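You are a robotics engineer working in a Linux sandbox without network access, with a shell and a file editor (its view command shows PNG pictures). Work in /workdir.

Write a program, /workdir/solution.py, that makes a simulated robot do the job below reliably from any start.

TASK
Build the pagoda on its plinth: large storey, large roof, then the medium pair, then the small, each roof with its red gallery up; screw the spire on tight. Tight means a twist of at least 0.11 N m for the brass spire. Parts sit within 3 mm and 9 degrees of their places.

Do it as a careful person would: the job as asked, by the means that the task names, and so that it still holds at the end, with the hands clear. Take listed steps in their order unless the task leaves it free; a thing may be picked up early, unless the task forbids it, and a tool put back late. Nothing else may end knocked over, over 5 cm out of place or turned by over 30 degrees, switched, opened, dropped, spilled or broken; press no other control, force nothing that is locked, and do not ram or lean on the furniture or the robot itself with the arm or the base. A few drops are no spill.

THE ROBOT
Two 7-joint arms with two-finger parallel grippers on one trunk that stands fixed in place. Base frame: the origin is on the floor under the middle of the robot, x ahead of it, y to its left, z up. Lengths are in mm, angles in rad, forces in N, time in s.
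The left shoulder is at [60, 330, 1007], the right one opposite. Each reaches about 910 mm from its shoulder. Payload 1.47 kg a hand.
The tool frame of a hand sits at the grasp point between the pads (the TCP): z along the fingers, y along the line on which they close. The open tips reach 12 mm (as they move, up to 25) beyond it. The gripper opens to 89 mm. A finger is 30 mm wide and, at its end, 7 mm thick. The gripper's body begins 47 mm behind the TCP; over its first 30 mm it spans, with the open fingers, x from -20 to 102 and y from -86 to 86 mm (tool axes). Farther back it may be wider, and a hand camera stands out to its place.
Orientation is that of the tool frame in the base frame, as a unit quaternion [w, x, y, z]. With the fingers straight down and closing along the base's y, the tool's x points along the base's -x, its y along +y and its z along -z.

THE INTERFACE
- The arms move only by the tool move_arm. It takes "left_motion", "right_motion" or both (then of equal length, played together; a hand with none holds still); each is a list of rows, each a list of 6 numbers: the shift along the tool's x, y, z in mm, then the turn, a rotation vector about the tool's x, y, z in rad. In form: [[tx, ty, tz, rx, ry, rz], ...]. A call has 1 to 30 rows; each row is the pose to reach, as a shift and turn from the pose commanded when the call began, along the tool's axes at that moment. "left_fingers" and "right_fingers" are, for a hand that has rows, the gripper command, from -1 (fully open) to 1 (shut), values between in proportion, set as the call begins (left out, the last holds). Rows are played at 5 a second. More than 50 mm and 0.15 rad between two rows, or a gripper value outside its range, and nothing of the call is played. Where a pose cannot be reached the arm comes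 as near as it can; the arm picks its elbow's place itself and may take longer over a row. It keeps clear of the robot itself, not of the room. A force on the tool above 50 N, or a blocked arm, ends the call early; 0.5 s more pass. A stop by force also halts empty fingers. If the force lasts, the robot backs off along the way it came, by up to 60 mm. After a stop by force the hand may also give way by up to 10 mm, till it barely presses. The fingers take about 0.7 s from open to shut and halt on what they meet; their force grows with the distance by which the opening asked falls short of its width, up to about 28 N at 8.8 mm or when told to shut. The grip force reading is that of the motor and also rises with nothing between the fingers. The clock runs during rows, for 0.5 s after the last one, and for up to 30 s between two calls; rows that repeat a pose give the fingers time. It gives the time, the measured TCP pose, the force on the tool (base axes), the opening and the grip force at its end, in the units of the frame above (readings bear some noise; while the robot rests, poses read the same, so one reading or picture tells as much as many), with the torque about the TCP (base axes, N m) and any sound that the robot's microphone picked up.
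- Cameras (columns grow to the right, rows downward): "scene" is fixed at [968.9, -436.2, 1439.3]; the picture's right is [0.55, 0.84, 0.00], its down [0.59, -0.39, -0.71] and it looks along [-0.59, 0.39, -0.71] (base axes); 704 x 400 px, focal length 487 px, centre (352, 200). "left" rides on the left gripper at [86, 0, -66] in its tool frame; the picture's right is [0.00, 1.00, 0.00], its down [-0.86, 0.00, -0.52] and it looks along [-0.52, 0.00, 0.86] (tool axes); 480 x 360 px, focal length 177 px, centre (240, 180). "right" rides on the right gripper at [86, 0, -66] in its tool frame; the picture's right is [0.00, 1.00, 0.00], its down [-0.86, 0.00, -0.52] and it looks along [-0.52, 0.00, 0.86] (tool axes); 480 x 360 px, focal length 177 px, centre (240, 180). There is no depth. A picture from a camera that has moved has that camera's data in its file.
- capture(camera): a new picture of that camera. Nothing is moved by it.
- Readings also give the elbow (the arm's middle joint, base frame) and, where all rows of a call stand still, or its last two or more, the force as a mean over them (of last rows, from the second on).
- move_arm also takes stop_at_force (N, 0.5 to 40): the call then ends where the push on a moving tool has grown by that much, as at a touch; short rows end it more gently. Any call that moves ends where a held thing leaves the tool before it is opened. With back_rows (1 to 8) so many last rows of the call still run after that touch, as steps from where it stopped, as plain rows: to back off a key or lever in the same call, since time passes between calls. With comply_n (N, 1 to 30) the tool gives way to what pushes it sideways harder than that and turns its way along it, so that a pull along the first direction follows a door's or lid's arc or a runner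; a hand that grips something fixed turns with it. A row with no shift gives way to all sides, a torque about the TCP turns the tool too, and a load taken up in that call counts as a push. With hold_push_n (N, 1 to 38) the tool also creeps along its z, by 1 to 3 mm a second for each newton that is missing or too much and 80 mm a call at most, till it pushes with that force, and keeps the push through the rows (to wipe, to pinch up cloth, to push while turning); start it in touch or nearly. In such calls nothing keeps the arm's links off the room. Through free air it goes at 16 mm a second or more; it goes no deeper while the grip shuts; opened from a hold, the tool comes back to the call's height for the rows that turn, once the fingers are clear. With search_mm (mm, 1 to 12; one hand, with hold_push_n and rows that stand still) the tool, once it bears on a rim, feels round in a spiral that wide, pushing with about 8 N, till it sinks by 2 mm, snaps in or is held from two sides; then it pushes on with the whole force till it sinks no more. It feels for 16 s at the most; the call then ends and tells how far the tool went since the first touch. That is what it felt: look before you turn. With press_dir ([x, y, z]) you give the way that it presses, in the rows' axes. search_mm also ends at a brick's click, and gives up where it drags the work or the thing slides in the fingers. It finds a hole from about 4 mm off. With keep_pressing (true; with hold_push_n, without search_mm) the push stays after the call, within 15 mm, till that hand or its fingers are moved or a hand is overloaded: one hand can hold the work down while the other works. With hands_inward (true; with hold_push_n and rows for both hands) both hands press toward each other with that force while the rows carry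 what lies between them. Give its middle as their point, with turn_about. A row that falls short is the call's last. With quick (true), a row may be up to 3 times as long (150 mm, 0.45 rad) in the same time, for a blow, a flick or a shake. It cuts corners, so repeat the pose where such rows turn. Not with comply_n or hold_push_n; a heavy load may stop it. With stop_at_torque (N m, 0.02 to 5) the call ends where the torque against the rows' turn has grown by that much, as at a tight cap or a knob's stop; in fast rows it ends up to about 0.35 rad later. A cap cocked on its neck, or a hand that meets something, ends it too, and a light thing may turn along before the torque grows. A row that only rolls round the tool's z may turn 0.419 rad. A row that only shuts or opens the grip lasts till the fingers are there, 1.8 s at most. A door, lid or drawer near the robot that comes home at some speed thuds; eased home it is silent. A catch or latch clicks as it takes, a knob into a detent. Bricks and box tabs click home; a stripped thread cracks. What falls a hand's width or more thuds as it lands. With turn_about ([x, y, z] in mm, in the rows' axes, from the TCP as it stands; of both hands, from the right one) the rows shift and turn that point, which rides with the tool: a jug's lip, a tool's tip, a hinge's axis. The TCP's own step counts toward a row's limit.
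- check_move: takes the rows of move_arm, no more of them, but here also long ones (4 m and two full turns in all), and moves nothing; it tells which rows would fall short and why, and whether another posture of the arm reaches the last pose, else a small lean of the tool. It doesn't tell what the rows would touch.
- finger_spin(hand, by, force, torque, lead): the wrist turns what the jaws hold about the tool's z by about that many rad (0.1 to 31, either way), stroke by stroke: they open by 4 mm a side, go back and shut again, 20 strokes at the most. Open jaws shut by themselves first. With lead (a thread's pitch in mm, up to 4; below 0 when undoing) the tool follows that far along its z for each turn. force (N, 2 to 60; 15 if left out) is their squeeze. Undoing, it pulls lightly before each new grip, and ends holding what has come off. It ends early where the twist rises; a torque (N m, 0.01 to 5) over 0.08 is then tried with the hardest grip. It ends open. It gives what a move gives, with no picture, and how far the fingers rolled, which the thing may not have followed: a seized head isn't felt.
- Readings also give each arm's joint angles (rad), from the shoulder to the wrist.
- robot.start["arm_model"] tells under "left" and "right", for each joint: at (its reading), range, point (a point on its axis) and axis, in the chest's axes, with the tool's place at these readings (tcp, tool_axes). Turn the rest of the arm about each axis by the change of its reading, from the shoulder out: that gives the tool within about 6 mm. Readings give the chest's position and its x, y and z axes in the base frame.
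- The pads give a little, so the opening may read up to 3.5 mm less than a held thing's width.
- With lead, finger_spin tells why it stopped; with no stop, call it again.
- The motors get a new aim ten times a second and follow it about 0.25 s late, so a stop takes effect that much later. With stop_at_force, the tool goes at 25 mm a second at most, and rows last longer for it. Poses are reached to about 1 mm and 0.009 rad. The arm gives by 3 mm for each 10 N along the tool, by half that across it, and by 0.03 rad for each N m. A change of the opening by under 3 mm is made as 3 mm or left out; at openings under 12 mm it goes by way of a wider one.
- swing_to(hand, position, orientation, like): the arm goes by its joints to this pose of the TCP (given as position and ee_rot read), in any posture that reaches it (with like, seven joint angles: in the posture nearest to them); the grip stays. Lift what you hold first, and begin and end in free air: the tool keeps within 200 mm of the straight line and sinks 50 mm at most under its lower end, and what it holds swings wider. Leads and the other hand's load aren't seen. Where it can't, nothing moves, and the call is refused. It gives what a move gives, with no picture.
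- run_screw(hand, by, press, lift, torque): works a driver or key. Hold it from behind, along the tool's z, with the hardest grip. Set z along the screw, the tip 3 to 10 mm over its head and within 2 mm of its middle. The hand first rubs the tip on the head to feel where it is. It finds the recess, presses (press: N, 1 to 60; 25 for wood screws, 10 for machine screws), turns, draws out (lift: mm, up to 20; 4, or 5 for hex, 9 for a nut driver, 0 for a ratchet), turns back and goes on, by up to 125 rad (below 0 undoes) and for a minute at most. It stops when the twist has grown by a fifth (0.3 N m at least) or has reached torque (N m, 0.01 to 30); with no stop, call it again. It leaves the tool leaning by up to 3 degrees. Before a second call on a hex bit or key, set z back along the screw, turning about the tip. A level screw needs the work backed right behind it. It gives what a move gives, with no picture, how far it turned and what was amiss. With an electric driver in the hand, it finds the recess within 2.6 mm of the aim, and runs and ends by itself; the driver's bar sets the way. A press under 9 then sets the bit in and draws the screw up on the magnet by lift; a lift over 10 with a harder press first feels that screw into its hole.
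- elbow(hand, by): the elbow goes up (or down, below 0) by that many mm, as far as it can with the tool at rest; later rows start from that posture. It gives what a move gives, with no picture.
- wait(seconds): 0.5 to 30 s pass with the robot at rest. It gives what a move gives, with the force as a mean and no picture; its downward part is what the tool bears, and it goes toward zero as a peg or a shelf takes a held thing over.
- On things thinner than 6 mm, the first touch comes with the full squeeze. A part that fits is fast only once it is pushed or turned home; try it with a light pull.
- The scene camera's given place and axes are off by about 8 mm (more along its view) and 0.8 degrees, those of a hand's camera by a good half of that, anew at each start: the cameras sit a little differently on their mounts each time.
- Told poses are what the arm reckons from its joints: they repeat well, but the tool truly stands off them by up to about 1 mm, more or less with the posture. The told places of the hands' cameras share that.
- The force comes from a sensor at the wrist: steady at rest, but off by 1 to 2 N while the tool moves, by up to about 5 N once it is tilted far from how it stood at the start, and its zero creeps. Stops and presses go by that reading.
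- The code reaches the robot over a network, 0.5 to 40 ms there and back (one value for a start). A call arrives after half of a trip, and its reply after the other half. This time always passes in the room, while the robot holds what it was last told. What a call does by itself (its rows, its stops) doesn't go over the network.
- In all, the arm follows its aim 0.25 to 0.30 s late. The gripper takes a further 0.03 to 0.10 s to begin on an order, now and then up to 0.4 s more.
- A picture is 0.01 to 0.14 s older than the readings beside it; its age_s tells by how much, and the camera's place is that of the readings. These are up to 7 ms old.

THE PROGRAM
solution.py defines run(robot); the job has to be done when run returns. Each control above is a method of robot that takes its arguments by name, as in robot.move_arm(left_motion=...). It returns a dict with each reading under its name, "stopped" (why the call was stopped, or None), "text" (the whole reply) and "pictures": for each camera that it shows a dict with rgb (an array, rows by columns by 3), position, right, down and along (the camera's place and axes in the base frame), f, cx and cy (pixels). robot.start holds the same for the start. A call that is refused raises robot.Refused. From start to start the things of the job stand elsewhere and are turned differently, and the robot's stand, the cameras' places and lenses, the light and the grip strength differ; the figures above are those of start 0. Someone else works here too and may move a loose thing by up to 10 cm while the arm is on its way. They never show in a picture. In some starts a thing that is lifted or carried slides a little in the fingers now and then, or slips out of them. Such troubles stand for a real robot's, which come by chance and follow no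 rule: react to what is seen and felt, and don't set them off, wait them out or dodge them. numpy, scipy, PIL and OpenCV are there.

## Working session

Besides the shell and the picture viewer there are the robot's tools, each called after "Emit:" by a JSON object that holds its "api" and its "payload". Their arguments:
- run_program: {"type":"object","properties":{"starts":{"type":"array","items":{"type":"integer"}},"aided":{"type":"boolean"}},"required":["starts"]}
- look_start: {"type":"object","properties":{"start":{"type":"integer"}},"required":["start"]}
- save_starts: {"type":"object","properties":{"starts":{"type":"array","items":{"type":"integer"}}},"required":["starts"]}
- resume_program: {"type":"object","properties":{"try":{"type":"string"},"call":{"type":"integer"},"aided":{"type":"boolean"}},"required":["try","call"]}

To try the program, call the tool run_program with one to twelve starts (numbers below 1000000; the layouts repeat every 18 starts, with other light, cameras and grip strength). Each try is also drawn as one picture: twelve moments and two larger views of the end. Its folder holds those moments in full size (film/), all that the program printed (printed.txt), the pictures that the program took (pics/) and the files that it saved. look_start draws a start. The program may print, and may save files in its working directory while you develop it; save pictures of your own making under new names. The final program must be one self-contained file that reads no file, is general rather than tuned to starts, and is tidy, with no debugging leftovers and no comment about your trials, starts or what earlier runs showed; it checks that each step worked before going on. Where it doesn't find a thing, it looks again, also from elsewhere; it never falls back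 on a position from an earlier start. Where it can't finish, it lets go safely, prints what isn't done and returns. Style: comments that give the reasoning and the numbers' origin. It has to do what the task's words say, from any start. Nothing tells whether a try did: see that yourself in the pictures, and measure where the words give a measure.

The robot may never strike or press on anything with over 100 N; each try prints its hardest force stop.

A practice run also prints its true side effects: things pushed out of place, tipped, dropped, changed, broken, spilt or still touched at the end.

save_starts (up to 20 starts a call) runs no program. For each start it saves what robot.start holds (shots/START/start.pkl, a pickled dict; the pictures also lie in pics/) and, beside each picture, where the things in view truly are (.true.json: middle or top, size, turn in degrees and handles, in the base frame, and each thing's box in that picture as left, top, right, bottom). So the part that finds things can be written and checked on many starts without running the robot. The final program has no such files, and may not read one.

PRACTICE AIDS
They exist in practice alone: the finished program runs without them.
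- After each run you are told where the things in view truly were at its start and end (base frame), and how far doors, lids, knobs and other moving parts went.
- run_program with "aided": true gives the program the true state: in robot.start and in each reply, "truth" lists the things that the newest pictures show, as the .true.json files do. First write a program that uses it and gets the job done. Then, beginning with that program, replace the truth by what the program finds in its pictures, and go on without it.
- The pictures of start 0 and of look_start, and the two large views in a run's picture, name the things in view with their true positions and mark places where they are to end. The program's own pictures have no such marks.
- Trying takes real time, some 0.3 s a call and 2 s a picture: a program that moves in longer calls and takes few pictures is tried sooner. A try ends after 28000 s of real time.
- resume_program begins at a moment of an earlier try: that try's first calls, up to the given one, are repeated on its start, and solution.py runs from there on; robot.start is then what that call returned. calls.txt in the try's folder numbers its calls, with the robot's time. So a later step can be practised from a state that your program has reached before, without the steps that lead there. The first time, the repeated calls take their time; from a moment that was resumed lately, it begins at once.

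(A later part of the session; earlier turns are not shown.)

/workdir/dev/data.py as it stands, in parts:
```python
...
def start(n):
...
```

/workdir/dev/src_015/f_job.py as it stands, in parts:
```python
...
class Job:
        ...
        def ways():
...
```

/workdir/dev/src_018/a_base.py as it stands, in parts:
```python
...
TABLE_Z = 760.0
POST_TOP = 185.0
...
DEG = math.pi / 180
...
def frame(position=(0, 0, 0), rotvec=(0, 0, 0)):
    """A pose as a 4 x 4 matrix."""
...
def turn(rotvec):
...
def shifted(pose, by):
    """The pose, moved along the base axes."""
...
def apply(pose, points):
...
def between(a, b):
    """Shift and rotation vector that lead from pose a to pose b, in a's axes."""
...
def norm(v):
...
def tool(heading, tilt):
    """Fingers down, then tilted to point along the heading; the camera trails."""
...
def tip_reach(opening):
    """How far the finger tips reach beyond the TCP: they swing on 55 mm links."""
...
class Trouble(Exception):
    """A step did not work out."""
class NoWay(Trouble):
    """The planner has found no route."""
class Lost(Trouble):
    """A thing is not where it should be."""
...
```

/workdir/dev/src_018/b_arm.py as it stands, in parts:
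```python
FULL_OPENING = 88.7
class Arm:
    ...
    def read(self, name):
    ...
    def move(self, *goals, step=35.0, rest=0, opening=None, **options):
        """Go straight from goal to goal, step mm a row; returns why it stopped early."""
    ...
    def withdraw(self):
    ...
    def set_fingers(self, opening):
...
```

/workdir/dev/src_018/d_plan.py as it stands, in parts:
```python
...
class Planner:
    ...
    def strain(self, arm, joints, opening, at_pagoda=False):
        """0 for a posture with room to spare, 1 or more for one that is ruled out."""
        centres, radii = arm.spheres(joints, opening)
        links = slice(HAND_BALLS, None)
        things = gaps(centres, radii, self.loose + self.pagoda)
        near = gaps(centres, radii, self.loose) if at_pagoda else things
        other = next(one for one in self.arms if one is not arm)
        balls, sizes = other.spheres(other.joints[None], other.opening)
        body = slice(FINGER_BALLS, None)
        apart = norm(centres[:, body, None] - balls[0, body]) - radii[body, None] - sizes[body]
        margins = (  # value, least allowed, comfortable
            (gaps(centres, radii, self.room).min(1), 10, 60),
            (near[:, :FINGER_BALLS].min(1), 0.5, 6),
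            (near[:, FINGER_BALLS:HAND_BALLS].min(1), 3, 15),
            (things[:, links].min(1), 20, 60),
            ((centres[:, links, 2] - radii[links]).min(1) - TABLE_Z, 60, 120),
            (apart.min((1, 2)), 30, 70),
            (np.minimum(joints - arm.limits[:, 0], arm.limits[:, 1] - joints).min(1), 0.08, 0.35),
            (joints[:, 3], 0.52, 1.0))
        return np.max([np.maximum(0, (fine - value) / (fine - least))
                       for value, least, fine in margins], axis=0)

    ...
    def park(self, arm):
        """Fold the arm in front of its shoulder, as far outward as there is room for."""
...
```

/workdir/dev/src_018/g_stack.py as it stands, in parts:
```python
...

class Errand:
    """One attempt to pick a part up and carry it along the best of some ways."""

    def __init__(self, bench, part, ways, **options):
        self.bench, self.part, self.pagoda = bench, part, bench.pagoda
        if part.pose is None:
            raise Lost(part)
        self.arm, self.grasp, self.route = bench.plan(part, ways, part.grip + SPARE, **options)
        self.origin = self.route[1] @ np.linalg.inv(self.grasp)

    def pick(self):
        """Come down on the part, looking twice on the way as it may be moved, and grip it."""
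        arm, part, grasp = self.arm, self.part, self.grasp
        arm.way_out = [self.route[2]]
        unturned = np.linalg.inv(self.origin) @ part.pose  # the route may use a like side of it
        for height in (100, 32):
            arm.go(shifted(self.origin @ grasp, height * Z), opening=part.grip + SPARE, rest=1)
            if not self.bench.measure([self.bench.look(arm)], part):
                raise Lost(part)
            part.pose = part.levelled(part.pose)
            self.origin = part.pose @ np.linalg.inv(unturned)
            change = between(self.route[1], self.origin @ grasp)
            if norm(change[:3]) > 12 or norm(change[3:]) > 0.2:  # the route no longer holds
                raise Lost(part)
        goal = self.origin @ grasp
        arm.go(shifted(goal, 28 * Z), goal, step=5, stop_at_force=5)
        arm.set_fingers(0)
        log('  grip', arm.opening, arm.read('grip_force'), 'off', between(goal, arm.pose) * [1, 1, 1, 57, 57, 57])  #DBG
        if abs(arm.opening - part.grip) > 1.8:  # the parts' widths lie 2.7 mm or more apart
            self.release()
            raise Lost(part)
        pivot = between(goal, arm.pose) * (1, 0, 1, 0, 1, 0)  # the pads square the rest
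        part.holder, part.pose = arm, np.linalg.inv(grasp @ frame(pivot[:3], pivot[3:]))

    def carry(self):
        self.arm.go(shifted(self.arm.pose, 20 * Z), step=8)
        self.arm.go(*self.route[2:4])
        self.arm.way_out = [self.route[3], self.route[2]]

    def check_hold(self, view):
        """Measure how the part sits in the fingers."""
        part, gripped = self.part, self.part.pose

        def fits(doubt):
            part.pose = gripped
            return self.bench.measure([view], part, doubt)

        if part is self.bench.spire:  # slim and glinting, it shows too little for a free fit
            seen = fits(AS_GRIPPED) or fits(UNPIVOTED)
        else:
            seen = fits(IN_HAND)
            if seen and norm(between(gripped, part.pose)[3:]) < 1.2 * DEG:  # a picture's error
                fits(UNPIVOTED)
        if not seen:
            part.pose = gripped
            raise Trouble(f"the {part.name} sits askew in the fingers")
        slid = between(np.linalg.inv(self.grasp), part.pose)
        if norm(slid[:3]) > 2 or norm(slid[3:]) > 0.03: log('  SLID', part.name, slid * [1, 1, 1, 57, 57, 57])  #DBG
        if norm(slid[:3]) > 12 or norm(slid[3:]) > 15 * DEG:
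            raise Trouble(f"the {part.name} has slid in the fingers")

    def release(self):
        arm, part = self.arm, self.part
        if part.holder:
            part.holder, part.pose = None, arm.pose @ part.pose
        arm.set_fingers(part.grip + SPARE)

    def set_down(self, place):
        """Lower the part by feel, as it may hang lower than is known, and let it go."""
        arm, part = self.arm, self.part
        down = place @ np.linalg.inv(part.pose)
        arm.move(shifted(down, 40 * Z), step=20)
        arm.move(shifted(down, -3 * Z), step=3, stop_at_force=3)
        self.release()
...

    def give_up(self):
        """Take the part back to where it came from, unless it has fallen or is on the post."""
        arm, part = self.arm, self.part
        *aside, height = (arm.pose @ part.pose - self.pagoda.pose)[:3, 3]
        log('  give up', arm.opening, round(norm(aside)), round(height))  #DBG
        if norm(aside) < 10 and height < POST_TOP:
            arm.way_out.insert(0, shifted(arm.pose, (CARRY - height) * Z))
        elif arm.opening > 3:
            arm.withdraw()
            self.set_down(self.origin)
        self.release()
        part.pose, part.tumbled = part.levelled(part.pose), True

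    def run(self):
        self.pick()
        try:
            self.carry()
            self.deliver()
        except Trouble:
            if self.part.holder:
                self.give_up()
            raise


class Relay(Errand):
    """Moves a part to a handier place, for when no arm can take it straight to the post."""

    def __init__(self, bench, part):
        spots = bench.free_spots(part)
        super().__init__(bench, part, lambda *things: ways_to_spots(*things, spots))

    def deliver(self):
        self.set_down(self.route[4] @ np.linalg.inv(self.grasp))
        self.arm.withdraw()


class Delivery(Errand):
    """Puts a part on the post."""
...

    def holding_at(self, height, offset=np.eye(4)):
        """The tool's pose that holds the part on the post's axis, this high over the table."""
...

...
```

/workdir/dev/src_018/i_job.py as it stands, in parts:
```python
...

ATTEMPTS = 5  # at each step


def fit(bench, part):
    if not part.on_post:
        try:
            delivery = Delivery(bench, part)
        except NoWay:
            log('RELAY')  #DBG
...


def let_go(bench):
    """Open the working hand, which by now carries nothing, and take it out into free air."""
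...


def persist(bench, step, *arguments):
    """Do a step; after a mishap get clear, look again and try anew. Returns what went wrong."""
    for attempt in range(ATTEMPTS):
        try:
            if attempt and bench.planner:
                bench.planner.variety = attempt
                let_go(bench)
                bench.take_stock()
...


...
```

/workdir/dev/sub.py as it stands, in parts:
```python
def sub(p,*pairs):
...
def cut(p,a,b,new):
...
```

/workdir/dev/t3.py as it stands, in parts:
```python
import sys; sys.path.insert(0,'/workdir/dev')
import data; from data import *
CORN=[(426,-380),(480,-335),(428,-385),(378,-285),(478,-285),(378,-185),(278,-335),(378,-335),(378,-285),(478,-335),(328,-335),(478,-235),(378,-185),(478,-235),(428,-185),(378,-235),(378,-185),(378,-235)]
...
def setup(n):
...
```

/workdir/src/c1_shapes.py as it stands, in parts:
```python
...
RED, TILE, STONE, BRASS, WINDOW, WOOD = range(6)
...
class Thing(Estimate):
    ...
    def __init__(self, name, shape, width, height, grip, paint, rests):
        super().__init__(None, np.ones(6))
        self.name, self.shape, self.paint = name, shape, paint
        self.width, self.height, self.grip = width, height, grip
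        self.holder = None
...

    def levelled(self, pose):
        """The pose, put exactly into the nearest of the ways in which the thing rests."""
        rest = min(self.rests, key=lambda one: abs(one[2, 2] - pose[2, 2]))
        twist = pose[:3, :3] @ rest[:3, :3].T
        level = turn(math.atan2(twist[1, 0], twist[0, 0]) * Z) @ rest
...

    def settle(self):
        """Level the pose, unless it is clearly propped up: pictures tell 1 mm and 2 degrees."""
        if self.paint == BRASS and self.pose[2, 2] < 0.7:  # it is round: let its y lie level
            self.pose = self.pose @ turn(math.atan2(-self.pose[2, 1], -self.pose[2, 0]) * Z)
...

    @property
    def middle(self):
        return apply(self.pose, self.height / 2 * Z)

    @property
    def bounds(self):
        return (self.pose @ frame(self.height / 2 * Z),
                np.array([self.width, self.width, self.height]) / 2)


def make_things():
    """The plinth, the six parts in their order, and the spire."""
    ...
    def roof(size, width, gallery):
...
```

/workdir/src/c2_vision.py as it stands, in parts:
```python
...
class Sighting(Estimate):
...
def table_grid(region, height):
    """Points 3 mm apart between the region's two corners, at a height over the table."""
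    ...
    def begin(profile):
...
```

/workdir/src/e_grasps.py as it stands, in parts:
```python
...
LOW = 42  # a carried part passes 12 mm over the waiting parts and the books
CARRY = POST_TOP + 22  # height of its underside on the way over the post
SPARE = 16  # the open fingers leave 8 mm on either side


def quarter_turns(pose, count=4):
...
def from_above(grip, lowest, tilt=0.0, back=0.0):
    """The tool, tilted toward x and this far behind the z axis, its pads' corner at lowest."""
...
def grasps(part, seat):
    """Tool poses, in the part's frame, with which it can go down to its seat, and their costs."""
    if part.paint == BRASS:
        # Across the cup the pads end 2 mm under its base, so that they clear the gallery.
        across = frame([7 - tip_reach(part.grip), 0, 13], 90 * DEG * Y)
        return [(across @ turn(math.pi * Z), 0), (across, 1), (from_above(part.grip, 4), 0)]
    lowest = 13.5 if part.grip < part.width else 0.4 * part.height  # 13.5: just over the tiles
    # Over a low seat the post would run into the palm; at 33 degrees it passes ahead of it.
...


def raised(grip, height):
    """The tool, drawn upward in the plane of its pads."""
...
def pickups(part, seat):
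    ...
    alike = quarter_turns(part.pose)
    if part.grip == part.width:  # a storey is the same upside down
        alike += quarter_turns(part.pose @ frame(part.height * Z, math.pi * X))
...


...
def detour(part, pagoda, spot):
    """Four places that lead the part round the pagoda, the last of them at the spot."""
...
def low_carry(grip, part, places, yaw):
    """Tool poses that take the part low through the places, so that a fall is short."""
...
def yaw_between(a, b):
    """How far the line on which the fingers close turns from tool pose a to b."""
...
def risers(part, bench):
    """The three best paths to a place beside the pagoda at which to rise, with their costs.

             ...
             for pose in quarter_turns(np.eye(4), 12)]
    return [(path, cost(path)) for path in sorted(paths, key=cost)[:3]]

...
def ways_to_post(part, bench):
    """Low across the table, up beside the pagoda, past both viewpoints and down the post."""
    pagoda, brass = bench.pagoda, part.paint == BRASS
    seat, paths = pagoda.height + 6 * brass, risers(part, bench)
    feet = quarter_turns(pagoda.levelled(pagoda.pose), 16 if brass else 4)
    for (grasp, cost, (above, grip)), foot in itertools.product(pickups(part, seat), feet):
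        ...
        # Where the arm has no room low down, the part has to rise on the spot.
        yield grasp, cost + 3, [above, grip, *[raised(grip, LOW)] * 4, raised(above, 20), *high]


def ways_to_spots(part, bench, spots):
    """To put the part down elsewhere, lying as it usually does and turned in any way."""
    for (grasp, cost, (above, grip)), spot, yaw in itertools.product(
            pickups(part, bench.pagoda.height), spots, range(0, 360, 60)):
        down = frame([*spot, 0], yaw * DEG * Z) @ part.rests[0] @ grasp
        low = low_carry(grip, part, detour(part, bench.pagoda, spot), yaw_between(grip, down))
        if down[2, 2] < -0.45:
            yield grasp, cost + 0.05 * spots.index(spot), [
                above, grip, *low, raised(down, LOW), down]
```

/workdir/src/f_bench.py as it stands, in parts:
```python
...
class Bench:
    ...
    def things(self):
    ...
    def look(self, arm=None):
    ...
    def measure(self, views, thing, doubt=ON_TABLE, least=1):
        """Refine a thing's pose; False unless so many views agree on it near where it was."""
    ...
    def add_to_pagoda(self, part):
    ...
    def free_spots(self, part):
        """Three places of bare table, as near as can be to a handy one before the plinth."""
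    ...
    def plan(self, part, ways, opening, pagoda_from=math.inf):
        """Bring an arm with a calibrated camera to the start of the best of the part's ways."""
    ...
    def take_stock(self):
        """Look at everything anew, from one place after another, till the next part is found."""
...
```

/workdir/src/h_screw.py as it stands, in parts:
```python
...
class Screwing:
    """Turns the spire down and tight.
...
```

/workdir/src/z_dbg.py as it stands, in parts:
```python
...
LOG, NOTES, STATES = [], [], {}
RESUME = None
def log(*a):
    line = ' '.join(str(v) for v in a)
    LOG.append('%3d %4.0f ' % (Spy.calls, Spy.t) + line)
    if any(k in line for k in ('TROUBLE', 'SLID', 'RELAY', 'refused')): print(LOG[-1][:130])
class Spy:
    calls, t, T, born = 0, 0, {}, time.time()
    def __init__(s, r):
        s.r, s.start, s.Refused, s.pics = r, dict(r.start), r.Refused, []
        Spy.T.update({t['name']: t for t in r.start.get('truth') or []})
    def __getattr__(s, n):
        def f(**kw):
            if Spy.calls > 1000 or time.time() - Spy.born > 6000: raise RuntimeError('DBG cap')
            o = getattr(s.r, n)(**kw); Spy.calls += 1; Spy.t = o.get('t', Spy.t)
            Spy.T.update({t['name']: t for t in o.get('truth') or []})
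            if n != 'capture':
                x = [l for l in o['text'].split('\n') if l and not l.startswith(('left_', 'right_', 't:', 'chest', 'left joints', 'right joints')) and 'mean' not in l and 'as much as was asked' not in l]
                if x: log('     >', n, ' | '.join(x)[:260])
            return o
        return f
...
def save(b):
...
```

```bash
cd /workdir && cat > /tmp/e.py <<'E'
import sys; sys.path.insert(0,'/workdir/dev')
from sub import *
sub('c1_shapes.py',("        self.name, self.shape, self.paint = name, shape, paint\n","        self.name, self.kind, self.shape, self.paint = name, name.split()[-1], shape, paint\n"),
("if self.paint == BRASS and self.pose","if self.kind == \"spire\" and self.pose"))
sub('e_grasps.py',("    if part.paint == BRASS:\n","    if part.kind == \"spire\":\n"),("13.5 if part.grip < part.width else","13.5 if part.kind == \"roof\" else"),
("if part.grip == part.width:  # a storey is the same","if part.kind == \"storey\":  # it is the same"),
("pagoda, brass = bench.pagoda, part.paint == BRASS","pagoda, spire = bench.pagoda, part.kind == \"spire\""),("6 * brass","6 * spire"),("16 if brass","16 if spire"),
("The three best paths","The five best paths"),("key=cost)[:3]","key=cost)[:5]"),("cost + 3, [above","cost + 4, [above"),
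("SPARE = 16  # the open fingers leave 8 mm on either side\n","SPARE = 16  # the open fingers leave 8 mm on either side\nPRONGS = 24  # the opening for pushing: two tips keep a roof from swivelling\n"))
open('/workdir/src/e_grasps.py','a').write('''
def ways_to_flip(roof, bench):
    """To right a roof that lies on its gallery: the finger tips lift an eave till it topples."""
    for pose, roll in itertools.product(quarter_turns(roof.pose), (0, math.pi)):
        eave = apply(pose, (-roof.width / 2, 0, 3))
        under = frame(eave - 4 * Z, math.atan2(pose[1, 0], pose[0, 0]) * Z)
        # Leaning by 27 degrees, the tips' front corner just gets under an eave 20 mm high.
        hand = tool(0, 27 * DEG) @ frame([15, 0, -tip_reach(PRONGS)], roll * Z)
        # The arc is a little flatter than the eave's own, so that the tips stay under it.
        rise = TABLE_Z + roof.width - 3 - eave[2]
        arc = [(3 + 1.2 * roof.width * share, 0, rise * share * (2 - share))
               for share in np.linspace(0, 1.3, 9)]
        path = [(-7, 0, CARRY), (-7, 0, 0), *arc, (arc[-1][0], 0, CARRY)]
        landing = apply(under, 1.7 * roof.width * X)[:2]
        gaps_to = [norm(thing.middle[:2] - landing) - 0.6 * (roof.width + thing.width)
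                   for thing in bench.things if thing is not roof]  # the pagoda comes first
        edge = min(landing - bench.corner)
        if eave[2] > TABLE_Z + 18.5 and gaps_to[0] > 0 and edge > roof.width / 2:
            cost = abs(edge - 170) / 100 + max(0, -min(gaps_to)) / 30 + 3 * abs(pose[2, 1])
            route = [under @ frame(place) @ hand for place in path]
            yield np.linalg.inv(pose) @ route[1], cost, route

''')
cut('g_stack.py','class Errand:','    def check_hold(','''class Errand:
    """One attempt at doing something with a part, by the best of some ways."""

    def __init__(self, bench, part, ways, opening, **options):
        self.bench, self.part, self.pagoda, self.opening = bench, part, bench.pagoda, opening
        self.arm, self.grasp, self.route = bench.plan(part, ways, opening, **options)
        self.origin = self.route[1] @ np.linalg.inv(self.grasp)

    def approach(self):
        """Come down to the part, looking twice on the way, as it may be moved meanwhile."""
        arm, part = self.arm, self.part
        arm.way_out, goal = [self.route[0]], self.route[1]
        unturned = np.linalg.inv(self.origin) @ part.pose  # the route may use a like side of it
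        for height in (100, 32):
            arm.go(raised(goal, height), opening=self.opening, rest=1)
            if not self.bench.measure([self.bench.look(arm)], part):
                raise Lost(part)
            part.settle()
            self.origin = part.pose @ np.linalg.inv(unturned)
            goal = self.origin @ self.grasp
            change = between(self.route[1], goal)
            if norm(change[:3]) > 12 or norm(change[3:]) > 0.2:  # the route no longer holds
                raise Lost(part)
        arm.way_out.insert(0, raised(goal, 32))
        arm.go(raised(goal, 28), goal, step=5, stop_at_force=5)


class Flip(Errand):
    """Tips a roof that has landed upside down back onto its eaves."""

    def __init__(self, bench, roof):
        super().__init__(bench, roof, ways_to_flip, PRONGS)

    def run(self):
        self.approach()
        correction = self.origin @ self.grasp @ np.linalg.inv(self.route[1])
        self.arm.move(*(correction @ self.route[2:-1]), step=5, stop_at_force=6)
        self.arm.way_out = [shifted(self.arm.pose, (self.route[-1] - self.arm.pose)[2, 3] * Z)]
        self.arm.withdraw()
        self.bench.take_stock()


class Transport(Errand):
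    """Picks a part up and carries it; deliver says what becomes of it."""

    def __init__(self, bench, part, ways, **options):
        super().__init__(bench, part, ways, part.grip + SPARE, **options)

    def run(self):
        self.approach()
        self.grip()
        try:
            self.arm.go(shifted(self.arm.pose, 20 * Z), step=8)
            self.arm.go(*self.route[2:7])
            inject(self)  #DBG
            self.deliver()
        except Trouble:
            if self.part.holder:
                self.give_up()
            raise

    def grip(self):
        arm, part = self.arm, self.part
        arm.set_fingers(0)
        log('  grip', arm.opening, arm.read('grip_force'))  #DBG
        if abs(arm.opening - part.grip) > 1.8:  # the parts' widths lie 2.7 mm or more apart
            self.release()
            raise Lost(part)
        off = between(self.origin @ self.grasp, arm.pose)
        off *= (1, 0, 1, 0, 1, 0)  # the pads centre the part and square it
        part.holder, part.pose = arm, np.linalg.inv(self.grasp @ frame(off[:3], off[3:]))

''')
cut('g_stack.py','    def give_up(','    def holding_at(','''    def give_up(self):
        """Take the part back to where it came from, unless it has fallen or is on the post."""
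        arm, part = self.arm, self.part
        *aside, height = (arm.pose @ part.pose - self.pagoda.pose)[:3, 3]
        log('  give up', arm.opening, round(norm(aside)), round(height))  #DBG
        arm.way_out = [shifted(arm.pose, (CARRY - height) * Z)]
        if arm.opening > 3 and (norm(aside) > 10 or height > POST_TOP):
            # Go back from the leg of the route that the hand is nearest to.
            places = np.array(self.route[2:8])[:, :3, 3]
            away = norm(places - arm.pose[:3, 3])
            leg = np.argmin(away[:-1] + away[1:] - norm(np.diff(places, axis=0)))
            arm.move(*self.route[2 + leg:1:-1], step=20)
            self.set_down(self.origin)
        self.release()
        part.pose, part.tumbled = part.levelled(part.pose), True


class Relay(Transport):
    """Moves a part to a handier place, for when no arm can take it straight to the post."""

    def __init__(self, bench, part):
        spots = bench.free_spots(part)
        super().__init__(bench, part, lambda *scene: ways_to_spots(*scene, spots))

    def deliver(self):
        self.set_down(self.route[-1] @ np.linalg.inv(self.grasp))
        self.arm.withdraw()


class Delivery(Transport):
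    """Puts a part on the post."""

    def __init__(self, bench, part):
        super().__init__(bench, part, ways_to_post, pagoda_from=9)
        self.foot = self.pagoda.levelled(self.route[-1] @ np.linalg.inv(self.grasp))

''')
sub('g_stack.py',("arm.set_fingers(part.grip + SPARE)","arm.set_fingers(self.opening)"))
sub('i_job.py',("ATTEMPTS = 5","ATTEMPTS = 6"),("""    if not part.on_post:
        try:
""","""    if part.pose is None:
        raise Lost(part)
    if part.kind == "roof" and part.pose[2, 2] < 0:
        log('FLIP')  #DBG
        Flip(bench, part).run()
    if not part.on_post:
        try:
"""))
sub('z_dbg.py',("'RELAY', 'refused')","'RELAY', 'refused', 'FLIP')"),("[:130]","[:110]"),("'SLID', ",""),("RESUME = None\n",'''RESUME = None
INJECT = {}
def inject(e):
    q = INJECT.get(e.part.name)
    if not q or isinstance(e, Relay): return
    mode, arm, p = q.pop(0), e.arm, e.part; log('INJECT', mode)
    if mode == 'tip':
        lean = math.asin(-(e.grasp[:3, :3].T @ Z)[0]); ang = (100 if p.kind == 'roof' else 85) * DEG
        pose = arm.pose @ turn(np.sign(lean + 1e-3) * ang * Y)
        arm.move(pose); low = apply(arm.pose @ p.pose, p.shape.edges[:, :3])[:, 2].min()
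        arm.move(shifted(arm.pose, (TABLE_Z + 25 - low) * Z), step=15, stop_at_force=8)
        arm.set_fingers(88); arm.move(pose)
    elif mode == 'mid':
        arm.move(shifted(arm.pose, -100 * Z) @ turn(0.3 * Y)); arm.set_fingers(88)
    else:
        arm.move(arm.pose @ turn(0.3 * Y)); arm.set_fingers(88)
    arm.set_fingers(0)
    raise Trouble('injected ' + mode)
'''))
E
python3 /tmp/e.py; sed -i "s/c%4==3/c%6==5/" dev/t3.py; cat > dev/t10.py <<'E'
"""random fallen poses: which can be delivered directly / flipped?"""
import sys; sys.path.insert(0,'/workdir/dev')
import data; from data import *
from t3 import *
import types
data.log=lambda *a: None
rng=np.random.default_rng(int(sys.argv[2]))
for n in eval(sys.argv[1]):
    arms,(B,*parts),pl=setup(n); out=[]; bn=types.SimpleNamespace(pagoda=B,corner=np.array(CORN[n])); pl.park(arms[1])
    for i,p in enumerate(parts[:6]):
        bn.things=[B]+parts[i:]
        pl.loose=[q.bounds for q in parts[i+1:]]; pl.pagoda=[(B.pose,[5,5,185])]+[(B.pose,[q.width/2,q.width/2,22+sum(k.height for k in parts[:j])-(12 if q.grip<q.width and j else 0)]) for j,q in enumerate([B]+parts[:i])]
        while 1:
            xy=B.middle[:2]+(20,rng.choice([-130,130]))+rng.normal(0,70,2)
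            if all(norm(xy-q.middle[:2])>.6*(q.width+p.width) for q in [B]+parts[i+1:]) and min(xy-bn.corner)>10: break
        p.pose=frame([*xy,0],rng.uniform(0,6.3)*Z)@p.rests[1]
        def go(W,op,pf=99):
            if not W: return None
            try: return pl.begin([w[2] for w in W],np.array([w[1] for w in W]),op,pf)
            except NoWay: return None
        if p.kind=='roof': r='flip' if go(list(ways_to_flip(p,bn)),PRONGS) else 'NONE'
        else: r='post' if go(list(ways_to_post(p,bn)),p.grip+SPARE,9) else 'rely' if go(list(ways_to_spots(p,bn,[xy.tolist()])),p.grip+SPARE) else 'NONE'
        out.append('%s %3.0f,%4.0f'%(r,*xy)); B.height+=p.height
    print('%2d'%n,' | '.join(out),flush=True)
E
export OMP_NUM_THREADS=1; timeout 560 python3 dev/t10.py "range(9)" 1 > /tmp/a.txt 2>&1 & timeout 560 python3 dev/t10.py "range(9,18)" 2 > /tmp/b.txt 2>&1; wait; cat /tmp/a.txt /tmp/b.txt
```

```text
 0 NONE 693,-188 | flip 668,  48 | post 635,  10 | NONE 575,-263 | NONE 630,   4 | flip 665,  64
 1 NONE 753,  54 | flip 706, 108 | post 718, 142 | NONE 788,  68 | NONE 755,-153 | flip 598,-179
 2 post 543,  77 | flip 577,  48 | NONE 734,-352 | flip 670, 193 | NONE 668,-304 | NONE 646,   3
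 3 post 704, 114 | flip 632, 138 | post 520, 129 | flip 558, 134 | post 648, 256 | flip 593, 113
 4 NONE 738,-170 | NONE 881, 192 | NONE 686,-239 | flip 648, 216 | NONE 758,-118 | NONE 808, 271
 5 post 530,  -1 | NONE 546,  45 | NONE 605,   8 | flip 725, 238 | NONE 641,  -5 | NONE 594,  37
 6 post 495,-154 | NONE 395,-183 | post 441,  24 | NONE 487,-310 | post 459,  55 | flip 426, 106
 7 post 649,  39 | NONE 604,  10 | post 573, 131 | NONE 477,-133 | NONE 530,-257 | NONE 521,-294
 8 post 653, -64 | flip 585, 150 | post 427,-126 | flip 601, 159 | post 548, 178 | NONE 469, -85
 9 NONE 711,-301 | flip 697,  50 | post 603,   0 | NONE 808, -24 | NONE 750,-246 | flip 551, 109
10 post 517,-186 | flip 614,  86 | NONE 468, 205 | NONE 592,-186 | post 467,-166 | NONE 541,-238
11 post 550, -86 | flip 723, 181 | NONE 777, 246 | flip 657, -79 | post 716, 145 | flip 566,-109
12 NONE 636, 219 | flip 540, 264 | post 577, 327 | flip 535, 216 | NONE 575,   8 | flip 541, -24
13 NONE 769, 243 | flip 565, 205 | post 783, 252 | NONE 810, 248 | NONE 561, -42 | NONE 840, 210
14 NONE 744, -44 | flip 708,  28 | NONE 652,  92 | NONE 669, 107 | post 726, 442 | NONE 694, 313
15 NONE 704, 261 | flip 566, 253 | post 608, 184 | flip 472, -99 | post 685,  -6 | NONE 501, -70
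16 post 488, -37 | NONE 763, -39 | post 445, -65 | flip 621, 284 | NONE 686,  83 | flip 509, 352
17 post 571,-194 | flip 478, 185 | post 610, 182 | flip 558, 160 | post 653, 147 | flip 524, -97
```

```bash
cd /workdir && cat > /tmp/e.py <<'E'
import sys; sys.path.insert(0,'/workdir/dev')
from sub import *
sub('c1_shapes.py',('''    def levelled(self, pose):
        """The pose, put exactly into the nearest of the ways in which the thing rests."""
        rest = min(self.rests, key=lambda one: abs(one[2, 2] - pose[2, 2]))
''','''    def rest_near(self, pose):
        return min(self.rests, key=lambda rest: abs(rest[2, 2] - pose[2, 2]))

    def levelled(self, pose):
        """The pose, put exactly into the nearest of the ways in which the thing rests."""
        rest = self.rest_near(pose)
'''),('''    @property
    def middle(self):
''','''    @property
    def overturned(self):
        """Whether it is a storey on its side or a roof on its gallery."""
        up = self.pose[2, 2]
        return {"storey": abs(up) < 0.7, "roof": up < 0}.get(self.kind, False)

    @property
    def middle(self):
'''))
cut('e_grasps.py','def ways_to_spots(','def ways_to_flip(','''def ways_to_spots(part, bench, spots, width):
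    """To grip the part across this width and put it down elsewhere, lying as it does now."""
    rest = part.rest_near(part.pose)
    lowest = 4 if part.kind == "spire" else 13.5
    sides = quarter_turns(frame(TABLE_Z * Z), 4 if abs(rest[2, 2]) > 0.9 else 2)
    cup = frame(apply(rest, 12 * Z) * (1, 1, 0))  # a lying spire's cup is off its middle
    for side, tilt, (rank, spot), yaw in itertools.product(
            sides, (0, -25, 25), enumerate(spots), np.arange(0, 360, 30) * DEG):
        grasp = np.linalg.inv(rest) @ cup @ side @ from_above(width, lowest, tilt * DEG)
        grip, down = part.pose @ grasp, frame([*spot, 0], yaw * Z) @ rest @ grasp
        low = low_carry(grip, part, detour(part, bench.pagoda, spot), yaw_between(grip, down))
        awry = part.overturned * abs(math.sin(yaw))  # the next move is easiest straight ahead
        if abs(grip[2, 1]) < 0.45:
            yield grasp, 0.1 * rank + abs(tilt) / 100 + 3 * awry, [
                raised(grip, CARRY), grip, *low, raised(down, LOW), down]


''')
sub('g_stack.py',('''    def __init__(self, bench, part, ways, **options):
        super().__init__(bench, part, ways, part.grip + SPARE, **options)
''','''    def __init__(self, bench, part, ways, width, **options):
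        super().__init__(bench, part, ways, min(width + SPARE, FULL_OPENING), **options)
        self.width = width
'''),("abs(arm.opening - part.grip) > 1.8","abs(arm.opening - self.width) > 1.8"),
('''        spots = bench.free_spots(part)
        super().__init__(bench, part, lambda *scene: ways_to_spots(*scene, spots))
''','''        width = part.width if part.overturned else part.grip
        if width > FULL_OPENING:
            raise NoWay(f"the {part.name} is too wide to be gripped as it lies")
        spots = bench.free_spots(part)
        super().__init__(bench, part, lambda *scene: ways_to_spots(*scene, spots, width), width)
'''),("ways_to_post, pagoda_from=9","ways_to_post, part.grip, pagoda_from=9"))
sub('d_plan.py',("            (things[:, links].min(1), 20, 60),\n            ((centres[:, links, 2] - radii[links]).min(1) - TABLE_Z, 60, 120),\n","            (things[:, links].min(1), 20, 60),\n            (heights[:, body].min(1), 2, 8),\n            (heights[:, links].min(1), 60, 120),\n"),
("        margins = (","        heights = centres[..., 2] - radii - TABLE_Z\n        margins = ("))
cut('i_job.py','def fit(','def let_go','''def attempt(errand, bench, part):
    """Run an errand; if there is no room for it, move the part first."""
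    try:
        planned = errand(bench, part)
    except NoWay:
        log('RELAY')  #DBG
        Relay(bench, part).run()
        planned = errand(bench, part)
    planned.run()


def fit(bench, part):
    if part.pose is None:
        raise Lost(part)
    if part.kind == "roof" and part.overturned:
        log('FLIP')  #DBG
        attempt(Flip, bench, part)
        if part.overturned:
            raise Trouble(f"the {part.name} lies upside down")
    if not part.on_post:
        attempt(Delivery, bench, part)
    if part is bench.spire:
        save(bench)  #DBG
        Screwing(bench).run()
    bench.add_to_pagoda(part)


''')
sub('i_job.py',("""    for attempt in range(ATTEMPTS):
        try:
            if attempt and bench.planner:
                bench.planner.variety = attempt
""","""    for mishaps in range(ATTEMPTS):
        try:
            if mishaps and bench.planner:
                bench.planner.variety = mishaps
"""))
s=open('/workdir/dev/t10.py').read()
i=s.index("        if p.kind=='roof'"); j=s.index("        out.append")
s=s[:i]+'''        def direct(): return ('flip' if go(list(ways_to_flip(p,bn)),PRONGS) else None) if p.kind=='roof' else 'post' if go(list(ways_to_post(p,bn)),p.grip+SPARE,9) else None
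        r=direct()
        if not r and p.width<88:
            P=table_grid([bn.corner+p.width/2+10,bn.corner+(260-p.width/2,800)],0).reshape(-1,3)[:,:2]
            for q in [B]+parts[i+1:]: P=P[norm(P-q.middle[:2])>.7*(p.width+q.width)+35]
            S=[]
            while len(S)<3: S.append(P[norm(P-(B.middle[0]-120,B.middle[1]/2)).argmin()].tolist()); P=P[norm(P-S[-1])>70]
            W=list(ways_to_spots(p,bn,S,p.width)); o=go(W,min(88.7,p.width+SPARE))
            if o: p.pose=W[o[1]][2][-1]@np.linalg.inv(W[o[1]][0]); r='r+'+(direct() or 'NONE')
        r='%6s'%(r or 'NONE')
'''+s[j:]
open('/workdir/dev/t10.py','w').write(s)
E
python3 /tmp/e.py; export OMP_NUM_THREADS=1; timeout 570 python3 dev/t10.py "range(9)" 1 > /tmp/a.txt 2>&1 & timeout 570 python3 dev/t10.py "range(9,18)" 2 > /tmp/b.txt 2>&1; wait; cat /tmp/a.txt /tmp/b.txt
```

```text
 0 r+post 693,-188 |   flip 668,  48 |   post 635,  10 | r+flip 575,-263 | r+post 630,   4 |   flip 665,  64
 1 r+post 753,  54 |   flip 706, 108 |   post 718, 142 | r+flip 788,  68 | r+NONE 755,-153 |   flip 598,-179
 2   post 543,  77 |   flip 577,  48 |   NONE 734,-352 |   flip 670, 193 | r+post 668,-304 | r+flip 646,   3
 3   post 704, 114 |   flip 632, 138 |   post 520, 129 |   flip 558, 134 |   post 648, 256 |   flip 593, 113
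 4   NONE 738,-170 |   NONE 881, 192 | r+post 686,-239 |   flip 648, 216 |   NONE 758,-118 | r+flip 808, 271
 5   post 530,  -1 |   NONE 546,  45 | r+post 605,   8 |   flip 725, 238 | r+post 641,  -5 | r+flip 594,  37
 6   post 495,-154 |   NONE 395,-183 |   post 441,  24 | r+flip 487,-310 |   post 459,  55 |   flip 426, 106
 7   post 649,  39 |   NONE 604,  10 |   post 573, 131 | r+flip 477,-133 | r+post 530,-257 | r+flip 521,-294
 8   post 653, -64 |   flip 585, 150 |   post 427,-126 |   flip 601, 159 |   post 548, 178 | r+flip 469, -85
 9   NONE 711,-301 |   flip 697,  50 |   post 603,   0 |   NONE 808, -24 |   NONE 750,-246 |   flip 551, 109
10   post 517,-186 |   flip 614,  86 |   NONE 468, 205 | r+flip 592,-186 |   post 467,-166 | r+flip 541,-238
11   post 550, -86 |   flip 723, 181 |   NONE 777, 246 |   flip 657, -79 |   post 716, 145 |   flip 566,-109
12   NONE 636, 219 |   flip 540, 264 |   post 577, 327 |   flip 535, 216 | r+post 575,   8 |   flip 541, -24
13 r+post 769, 243 |   flip 565, 205 |   post 783, 252 | r+flip 810, 248 | r+post 561, -42 | r+flip 840, 210
14   NONE 744, -44 |   flip 708,  28 | r+post 652,  92 | r+flip 669, 107 |   post 726, 442 | r+flip 694, 313
15 r+post 704, 261 |   flip 566, 253 |   post 608, 184 |   flip 472, -99 |   post 685,  -6 | r+flip 501, -70
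16   post 488, -37 |   NONE 763, -39 |   post 445, -65 |   flip 621, 284 | r+post 686,  83 |   flip 509, 352
17   post 571,-194 |   flip 478, 185 |   post 610, 182 |   flip 558, 160 |   post 653, 147 |   flip 524, -97
```

```bash
cd /workdir && cat > /tmp/e.py <<'E'
import sys; sys.path.insert(0,'/workdir/dev')
from sub import *
cut('e_grasps.py','def ways_to_spots(','def ways_to_flip(','''def ways_to_spots(part, bench, spots):
    """To put the part down elsewhere, lying as it does now and turned in any way."""
    rest, spire = part.rest_near(part.pose), part.kind == "spire"
    ground = frame([*apply(rest, 12 * Z)[:2], TABLE_Z])  # under its middle, or the spire's cup
    for side, tilt, (rank, spot), yaw in itertools.product(
            quarter_turns(np.linalg.inv(rest) @ ground, 2 if spire else 4),
            np.arange(-40, 41, 20) * DEG, enumerate(spots), np.arange(0, 360, 30) * DEG):
        grasp = side @ from_above(part.span(side), 4 if spire else 13.5, tilt, 12 * math.sin(tilt))
        grip, down = part.pose @ grasp, frame([*spot, 0], yaw * Z) @ rest @ grasp
        low = low_carry(grip, part, detour(part, bench.pagoda, spot), yaw_between(grip, down))
        awry = part.overturned * abs(math.sin(yaw))  # the next move is easiest straight ahead
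        if abs(grip[2, 1]) < 0.45:
            yield grasp, 0.1 * rank + abs(tilt) + 3 * awry, [
                raised(grip, CARRY), grip, *low, raised(down, LOW), down]


''')
sub('c1_shapes.py',('''    @property
    def overturned(self):
''','''    def span(self, grasp):
        """How wide it is between the pads of a tool at this pose in its frame."""
        if abs(grasp[2, 1]) > 0.7:
            return self.height
        return self.width if self.overturned else self.grip

    @property
    def overturned(self):
'''))
sub('g_stack.py',('''    def __init__(self, bench, part, ways, width, **options):
        super().__init__(bench, part, ways, min(width + SPARE, FULL_OPENING), **options)
        self.width = width
''','''    def __init__(self, bench, part, ways, **options):
        widest = part.span(np.eye(4))
        if widest > FULL_OPENING:
            raise NoWay(f"the {part.name} is too wide to be gripped as it lies")
        super().__init__(bench, part, ways, min(widest + SPARE, FULL_OPENING), **options)
'''),("abs(arm.opening - self.width) > 1.8:  # the parts' widths lie 2.7 mm or more apart","abs(arm.opening - part.span(self.grasp)) > 1.8:  # the parts differ by 2.7 mm or more"),
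('''        width = part.width if part.overturned else part.grip
        if width > FULL_OPENING:
            raise NoWay(f"the {part.name} is too wide to be gripped as it lies")
''',''),("spots, width), width)","spots))"),("ways_to_post, part.grip, pagoda_from=9","ways_to_post, pagoda_from=9"))
E
python3 /tmp/e.py; sed -i 's/ways_to_spots(p,bn,S,p.width)/ways_to_spots(p,bn,S)/' dev/t10.py; export OMP_NUM_THREADS=1; timeout 570 python3 dev/t10.py "range(5)" 1 > /tmp/a.txt 2>&1 & timeout 570 python3 dev/t10.py "range(9,15)" 2 > /tmp/b.txt 2>&1; wait; cat /tmp/a.txt /tmp/b.txt | grep -o "^..\|[r+]*NONE [^|]*\|Error.*" | paste -sd' '
cat > dev/inj1.py <<'E'
_run2 = run
def run(robot):
    g = np.random.default_rng(int(abs(robot.start['left_position'][0]) * 10))
    for t in make_things()[1:]: INJECT[t.name] = ['mid' if t.kind == 'spire' else g.choice(['tip', 'tip', 'mid'])]
    Screwing.run = lambda s: None
    _run2(robot)
E
./build.sh; cat dev/inj1.py >> solution.py
```

```text
 0  1 r+NONE 755,-153   2  3  4 NONE 881, 192   9 NONE 711,-301  10 11 12 13 14
1874 solution.py
```

Emit:
{"api": "run_program", "payload": {"starts": [3,10,17,14], "aided": true}}

```text
start 3: the program ran to its end; ended at 827 s after 429 calls; force stops 0; side effects: none; picture: runs/019_start3/film.png
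truly, at the start (base frame, mm): pagoda plinth middle [582.0, -12.0, 853.0], turned -95.0 degrees; large pagoda storey middle [460.0, -108.0, 776.0], turned -98.0 degrees; large pagoda roof middle [543.0, 121.0, 772.0], turned 21.0 degrees; medium pagoda storey middle [486.0, 229.0, 774.0], turned -91.0 degrees; medium pagoda roof middle [562.0, -178.0, 772.0], turned 103.0 degrees; small pagoda storey middle [437.0, -197.0, 772.0], turned -30.0 degrees; small pagoda roof middle [471.0, -6.0, 772.0], turned -92.0 degrees; brass spire middle [558.0, 236.0, 769.0], turned -148.0 degrees; cassette middle [690.0, -210.0, 764.0], turned -82.0 degrees; new paperback middle [708.0, 92.0, 782.0], turned -97.0 degrees; cassette middle [695.0, -80.0, 764.0], turned -100.0 degrees; paperback book middle [705.0, 90.0, 768.0], turned -84.0 degrees; recipe card middle [695.0, 260.0, 761.0], turned -86.0 degrees; eject key middle [721.0, -434.0, 905.0], slid to -0.0 (shut 0.0, open 8.0); right bench drawer middle [589.0, 85.0, 645.0], slid to 0.0 (shut 0.0, open 320.0); cassette middle [780.0, -205.0, 764.0], turned -95.0 degrees
truly, at the end (base frame, mm): pagoda plinth middle [582.0, -11.0, 853.0], turned -95.0 degrees; large pagoda roof middle [582.0, -11.0, 825.0], turned 85.0 degrees; medium pagoda roof middle [582.0, -11.0, 876.0], turned 85.0 degrees; small pagoda roof middle [582.0, -11.0, 924.0], turned -94.0 degrees; brass spire middle [582.0, -11.0, 975.0], turned 45.0 degrees; cassette middle [695.0, -80.0, 764.0], turned -100.0 degrees; new paperback middle [708.0, 92.0, 782.0], turned -97.0 degrees; paperback book middle [705.0, 90.0, 768.0], turned -84.0 degrees; cassette middle [690.0, -210.0, 764.0], turned -82.0 degrees; recipe card middle [695.0, 260.0,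 761.0], turned -86.0 degrees; rubber stamp middle [850.0, 160.0, 799.0], turned -90.0 degrees
truly, parts that move: eject key slides from 0 (shut) to 8 (open) mm: -0 at the start, -0 to -0 on the way, -0 at the end; right bench drawer slides from 0 (shut) to 320 (open) mm: 0 at the start, 0 to 0 on the way, 0 at the end; disc player open catch slides from 0 (shut) to 6 (open) mm: -0 at the start, -0 to -0 on the way, -0 at the end; disc player lid turns from 0 (shut) to 100 (open) degrees: 0.1 at the start, 0.1 to 0.1 on the way, 0.1 at the end; disc player play key slides from 0 (shut) to 2 (open) mm: -0 at the start, -0 to -0 on the way, -0 at the end; disc player skip key slides from 0 (shut) to 2 (open) mm: -0 at the start, -0 to -0 on the way, -0 at the end; radio play key slides from 0 (shut) to 2 (open) mm: -0 at the start, -0 to -0 on the way, -0 at the end
 32   60 TROUBLE injected tip
 71  141 TROUBLE the large roof is not where it should be
 98  191 TROUBLE injected mid
150  302 TROUBLE injected tip
211  417 TROUBLE injected tip
279  553 TROUBLE injected tip
327  635 TROUBLE injected mid
380  738 TROUBLE injected mid
The pagoda is built and its spire is tight.
calls 429 t 826.5 cpu 214 real 885

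start 10: the program ran to its end; ended at 1017 s after 527 calls; force stops 0; side effects: none; picture: runs/019_start10/film.png
truly, at the start (base frame, mm): pagoda plinth middle [510.0, -49.0, 853.0], turned -82.0 degrees; large pagoda storey middle [370.0, -120.0, 776.0], turned -95.0 degrees; large pagoda roof middle [512.0, 73.0, 772.0], turned -94.0 degrees; medium pagoda storey middle [400.0, 118.0, 774.0], turned -58.0 degrees; medium pagoda roof middle [414.0, -227.0, 772.0], turned -179.0 degrees; small pagoda storey middle [544.0, -248.0, 772.0], turned 57.0 degrees; small pagoda roof middle [396.0, -22.0, 772.0], turned 108.0 degrees; brass spire middle [507.0, 175.0, 769.0], turned 112.0 degrees; cassette middle [640.0, -260.0, 764.0], turned -82.0 degrees; cassette middle [645.0, -130.0, 764.0], turned -100.0 degrees; recipe card middle [645.0, 210.0, 761.0], turned -86.0 degrees; new paperback middle [658.0, 42.0, 782.0], turned -97.0 degrees; paperback book middle [655.0, 40.0, 768.0], turned -84.0 degrees; eject key middle [671.0, -484.0, 905.0], slid to -0.0 (shut 0.0, open 8.0); fabric mist bottle middle [560.0, -554.0, 1191.0], turned -100.0 degrees; cassette middle [730.0, -255.0, 764.0], turned -95.0 degrees
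truly, at the end (base frame, mm): pagoda plinth middle [493.0, -43.0, 853.0], turned -92.0 degrees; large pagoda storey middle [493.0, -43.0, 798.0], turned 178.0 degrees; large pagoda roof middle [493.0, -43.0, 825.0], turned -92.0 degrees; medium pagoda storey middle [493.0, -43.0, 851.0], turned -92.0 degrees; medium pagoda roof middle [493.0, -43.0, 876.0], turned -91.0 degrees; small pagoda roof middle [493.0, -43.0, 924.0], turned 91.0 degrees; brass spire middle [576.0, -37.0, 769.0], turned 55.0 degrees; fabric mist bottle middle [560.0, -554.0, 1191.0], turned -100.0 degrees
truly, parts that move: eject key slides from 0 (shut) to 8 (open) mm: -0 at the start, -0 to -0 on the way, -0 at the end; disc player play key slides from 0 (shut) to 2 (open) mm: -0 at the start, -0 to -0 on the way, -0 at the end; right bench drawer slides from 0 (shut) to 320 (open) mm: 0 at the start, 0 to 0 on the way, 0 at the end; disc player open catch slides from 0 (shut) to 6 (open) mm: -0 at the start, -0 to -0 on the way, -0 at the end; disc player skip key slides from 0 (shut) to 2 (open) mm: -0 at the start, -0 to -0 on the way, -0 at the end; disc player lid turns from 0 (shut) to 100 (open) degrees: 0.1 at the start, 0.1 to 0.1 on the way, 0.1 at the end; cassette tray slides from 0 (shut) to 86 (open) mm: 0.3 at the start, 0.3 to 0.3 on the way, 0.3 at the end
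 31   57 TROUBLE injected tip
100  188 TROUBLE injected tip
151  287 TROUBLE injected tip
167  326 RELAY
237  449 TROUBLE injected mid
292  559 TROUBLE injected tip
304  581 refused ^^^
  File "solution.py", line 120, in call
    raise Trouble(f"the robot refused a move ({re
306  585 RELAY
324  621 refused ^^^
  File "solution.py", line 120, in call
    raise Trouble(f"the robot refused a move ({re
371  704 TROUBLE injected tip
420  798 TROUBLE injected mid
435  827 RELAY
441  837 TROUBLE the spire is not where it should be
455  864 RELAY
457  869 TROUBLE no arm has a clear way
482  921 RELAY
485  927 TROUBLE no arm has a clear way
499  958 RELAY
506  972 TROUBLE the spire is not where it should be
520 1004 RELAY
524 1014 TROUBLE no arm has a clear way
Not done, as no arm has a clear way. Still to be fitted: spire
calls 525 t 1017.4 cpu 261 real 1056

start 17: the program ran to its end; ended at 930 s after 504 calls; force stops 0; side effects: none; picture: runs/019_start17/film.png
truly, at the start (base frame, mm): pagoda plinth middle [580.0, 23.0, 853.0], turned -88.0 degrees; large pagoda storey middle [578.0, -184.0, 776.0], turned 0.0 degrees; large pagoda roof middle [580.0, 170.0, 772.0], turned -89.0 degrees; medium pagoda storey middle [547.0, 348.0, 774.0], turned -170.0 degrees; medium pagoda roof middle [559.0, -92.0, 772.0], turned -91.0 degrees; small pagoda storey middle [465.0, -168.0, 772.0], turned -54.0 degrees; small pagoda roof middle [464.0, -74.0, 772.0], turned 81.0 degrees; brass spire middle [451.0, 101.0, 769.0], turned 72.0 degrees; fabric mist bottle middle [610.0, -454.0, 1191.0], turned -100.0 degrees; cassette middle [690.0, -160.0, 764.0], turned -82.0 degrees; radio volume dial middle [758.0, -385.0, 1027.0], turned to 0.0 degrees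 (shut 0.0, open 270.0); eject key middle [721.0, -384.0, 905.0], slid to -0.0 (shut 0.0, open 8.0); radio rewind key middle [748.0, -392.0, 970.0], slid to -0.0 (shut 0.0, open 2.0); cassette middle [695.0, -30.0, 764.0], turned -100.0 degrees; radio play key middle [790.0, -392.0, 970.0], slid to -0.0 (shut 0.0, open 2.0); boxed cassette middle [676.0, -502.0, 1179.0], turned 180.0 degrees
truly, at the end (base frame, mm): pagoda plinth middle [580.0, 21.0, 853.0], turned -86.0 degrees; large pagoda roof middle [580.0, 22.0, 825.0], turned -86.0 degrees; medium pagoda storey middle [580.0, 22.0, 851.0], turned 94.0 degrees; medium pagoda roof middle [580.0, 22.0, 876.0], turned -86.0 degrees; small pagoda storey middle [580.0, 22.0, 900.0], turned -176.0 degrees; small pagoda roof middle [579.0, 21.0, 924.0], turned 94.0 degrees; brass spire middle [580.0, 21.0, 975.0], turned 130.0 degrees; cassette middle [695.0, -30.0, 764.0], turned -100.0 degrees; new paperback middle [710.0, 141.0, 782.0], turned -97.0 degrees; paperback book middle [705.0, 140.0, 768.0], turned -84.0 degrees; cassette middle [690.0, -160.0, 764.0], turned -82.0 degrees; disc player play key middle [825.0, -15.0, 801.0], slid to -0.0 (shut 0.0, open 2.0); fabric mist bottle middle [610.0, -454.0, 1191.0], turned -100.0 degrees; disc player skip key middle [825.0, -44.0, 801.0], slid to -0.0 (shut 0.0, open 2.0); disc player open catch middle [850.0, -20.0, 807.0], slid to -0.0 (shut 0.0, open 6.0); recipe card middle [695.0, 310.0, 761.0], turned -86.0 degrees
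truly, parts that move: radio volume dial turns from 0 (shut) to 270 (open) degrees: 0 at the start, 0 to 0 on the way, 0 at the end; eject key slides from 0 (shut) to 8 (open) mm: -0 at the start, -0 to -0 on the way, -0 at the end; radio rewind key slides from 0 (shut) to 2 (open) mm: -0 at the start, -0 to -0 on the way, -0 at the end; radio play key slides from 0 (shut) to 2 (open) mm: -0 at the start, -0 to -0 on the way, -0 at the end; disc player play key slides from 0 (shut) to 2 (open) mm: -0 at the start, -0 to -0 on the way, -0 at the end; disc player skip key slides from 0 (shut) to 2 (open) mm: -0 at the start, -0 to -0 on the way, -0 at the end; disc player open catch slides from 0 (shut) to 6 (open) mm: -0 at the start, -0 to -0 on the way, -0 at the end; radio tuning dial turns from 0 (shut) to 280 (open) degrees: 0 at the start, 0 to 0 on the way, 0 at the end
 33   60 TROUBLE injected tip
103  192 TROUBLE injected mid
160  312 TROUBLE injected tip
216  417 TROUBLE injected tip
257  489 TROUBLE the small storey is not where it should be
283  536 TROUBLE injected tip
332  620 TROUBLE injected mid
388  722 TROUBLE injected mid
404  752 RELAY
414  770 TROUBLE a move was stopped in row 7 (left hand): the force on the tool changed by as much as was aske
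431  802 RELAY
441  820 TROUBLE a move was stopped in row 7 (left hand): the force on the tool changed by as much as was aske
457  851 RELAY
The pagoda is built and its spire is tight.
calls 504 t 929.7 cpu 205 real 947

start 14: the program ran to its end; ended at 1017 s after 478 calls; force stops 0; side effects: none; picture: runs/019_start14/film.png
truly, at the start (base frame, mm): pagoda plinth middle [623.0, 217.0, 853.0], turned -90.0 degrees; large pagoda storey middle [501.0, 182.0, 776.0], turned 2.0 degrees; large pagoda roof middle [614.0, 376.0, 772.0], turned 173.0 degrees; medium pagoda storey middle [526.0, 261.0, 774.0], turned 145.0 degrees; medium pagoda roof middle [617.0, -38.0, 772.0], turned -114.0 degrees; small pagoda storey middle [569.0, 109.0, 772.0], turned 18.0 degrees; small pagoda roof middle [577.0, -143.0, 772.0], turned -86.0 degrees; brass spire middle [444.0, 306.0, 769.0], turned -32.0 degrees; cassette middle [740.0, -110.0, 764.0], turned -82.0 degrees; cassette middle [745.0, 20.0, 764.0], turned -100.0 degrees; fabric mist bottle middle [660.0, -404.0, 1191.0], turned -100.0 degrees; eject key middle [771.0, -334.0, 905.0], slid to -0.0 (shut 0.0, open 8.0)
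truly, at the end (base frame, mm): pagoda plinth middle [622.0, 217.0, 853.0], turned -90.0 degrees; large pagoda roof middle [622.0, 217.0, 825.0], turned -89.0 degrees; medium pagoda roof middle [622.0, 217.0, 876.0], turned -89.0 degrees; small pagoda storey middle [689.0, 154.0, 778.0], turned 96.0 degrees; small pagoda roof middle [577.0, -143.0, 772.0], turned -86.0 degrees; brass spire middle [444.0, 306.0, 769.0], turned -32.0 degrees; fabric mist bottle middle [660.0, -404.0, 1191.0], turned -100.0 degrees
truly, parts that move: eject key slides from 0 (shut) to 8 (open) mm: -0 at the start, -0 to -0 on the way, -0 at the end; disc player open catch slides from 0 (shut) to 6 (open) mm: -0 at the start, -0 to -0 on the way, -0 at the end; right bench drawer slides from 0 (shut) to 320 (open) mm: 0 at the start, 0 to 0 on the way, 0 at the end; disc player play key slides from 0 (shut) to 2 (open) mm: -0 at the start, -0 to -0 on the way, -0 at the end; disc player skip key slides from 0 (shut) to 2 (open) mm: -0 at the start, -0 to -0 on the way, -0 at the end; disc player lid turns from 0 (shut) to 100 (open) degrees: 0.1 at the start, 0.1 to 0.1 on the way, 0.1 at the end
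 33   65 TROUBLE injected tip
 48  102 RELAY
 73  149 TROUBLE the large storey is not where it should be
130  265 TROUBLE injected tip
141  277 FLIP
160  324 TROUBLE the large roof lies upside down
170  352 FLIP
189  394 TROUBLE the large roof lies upside down
201  424 FLIP
221  472 TROUBLE the large roof lies upside down
230  495 FLIP
288  623 TROUBLE injected tip
340  717 TROUBLE injected tip
392  818 TROUBLE injected tip
406  843 RELAY
409  850 TROUBLE no arm has a clear way
424  885 RELAY
427  893 TROUBLE no arm has a clear way
441  927 RELAY
443  932 TROUBLE no arm has a clear way
456  963 RELAY
460  972 TROUBLE no arm has a clear way
475 1006 RELAY
477 1012 TROUBLE no arm has a clear way
Not done, as no arm has a clear way. Still to be fitted: small storey, small roof, spire
calls 478 t 1017.2 cpu 322 real 1061
```

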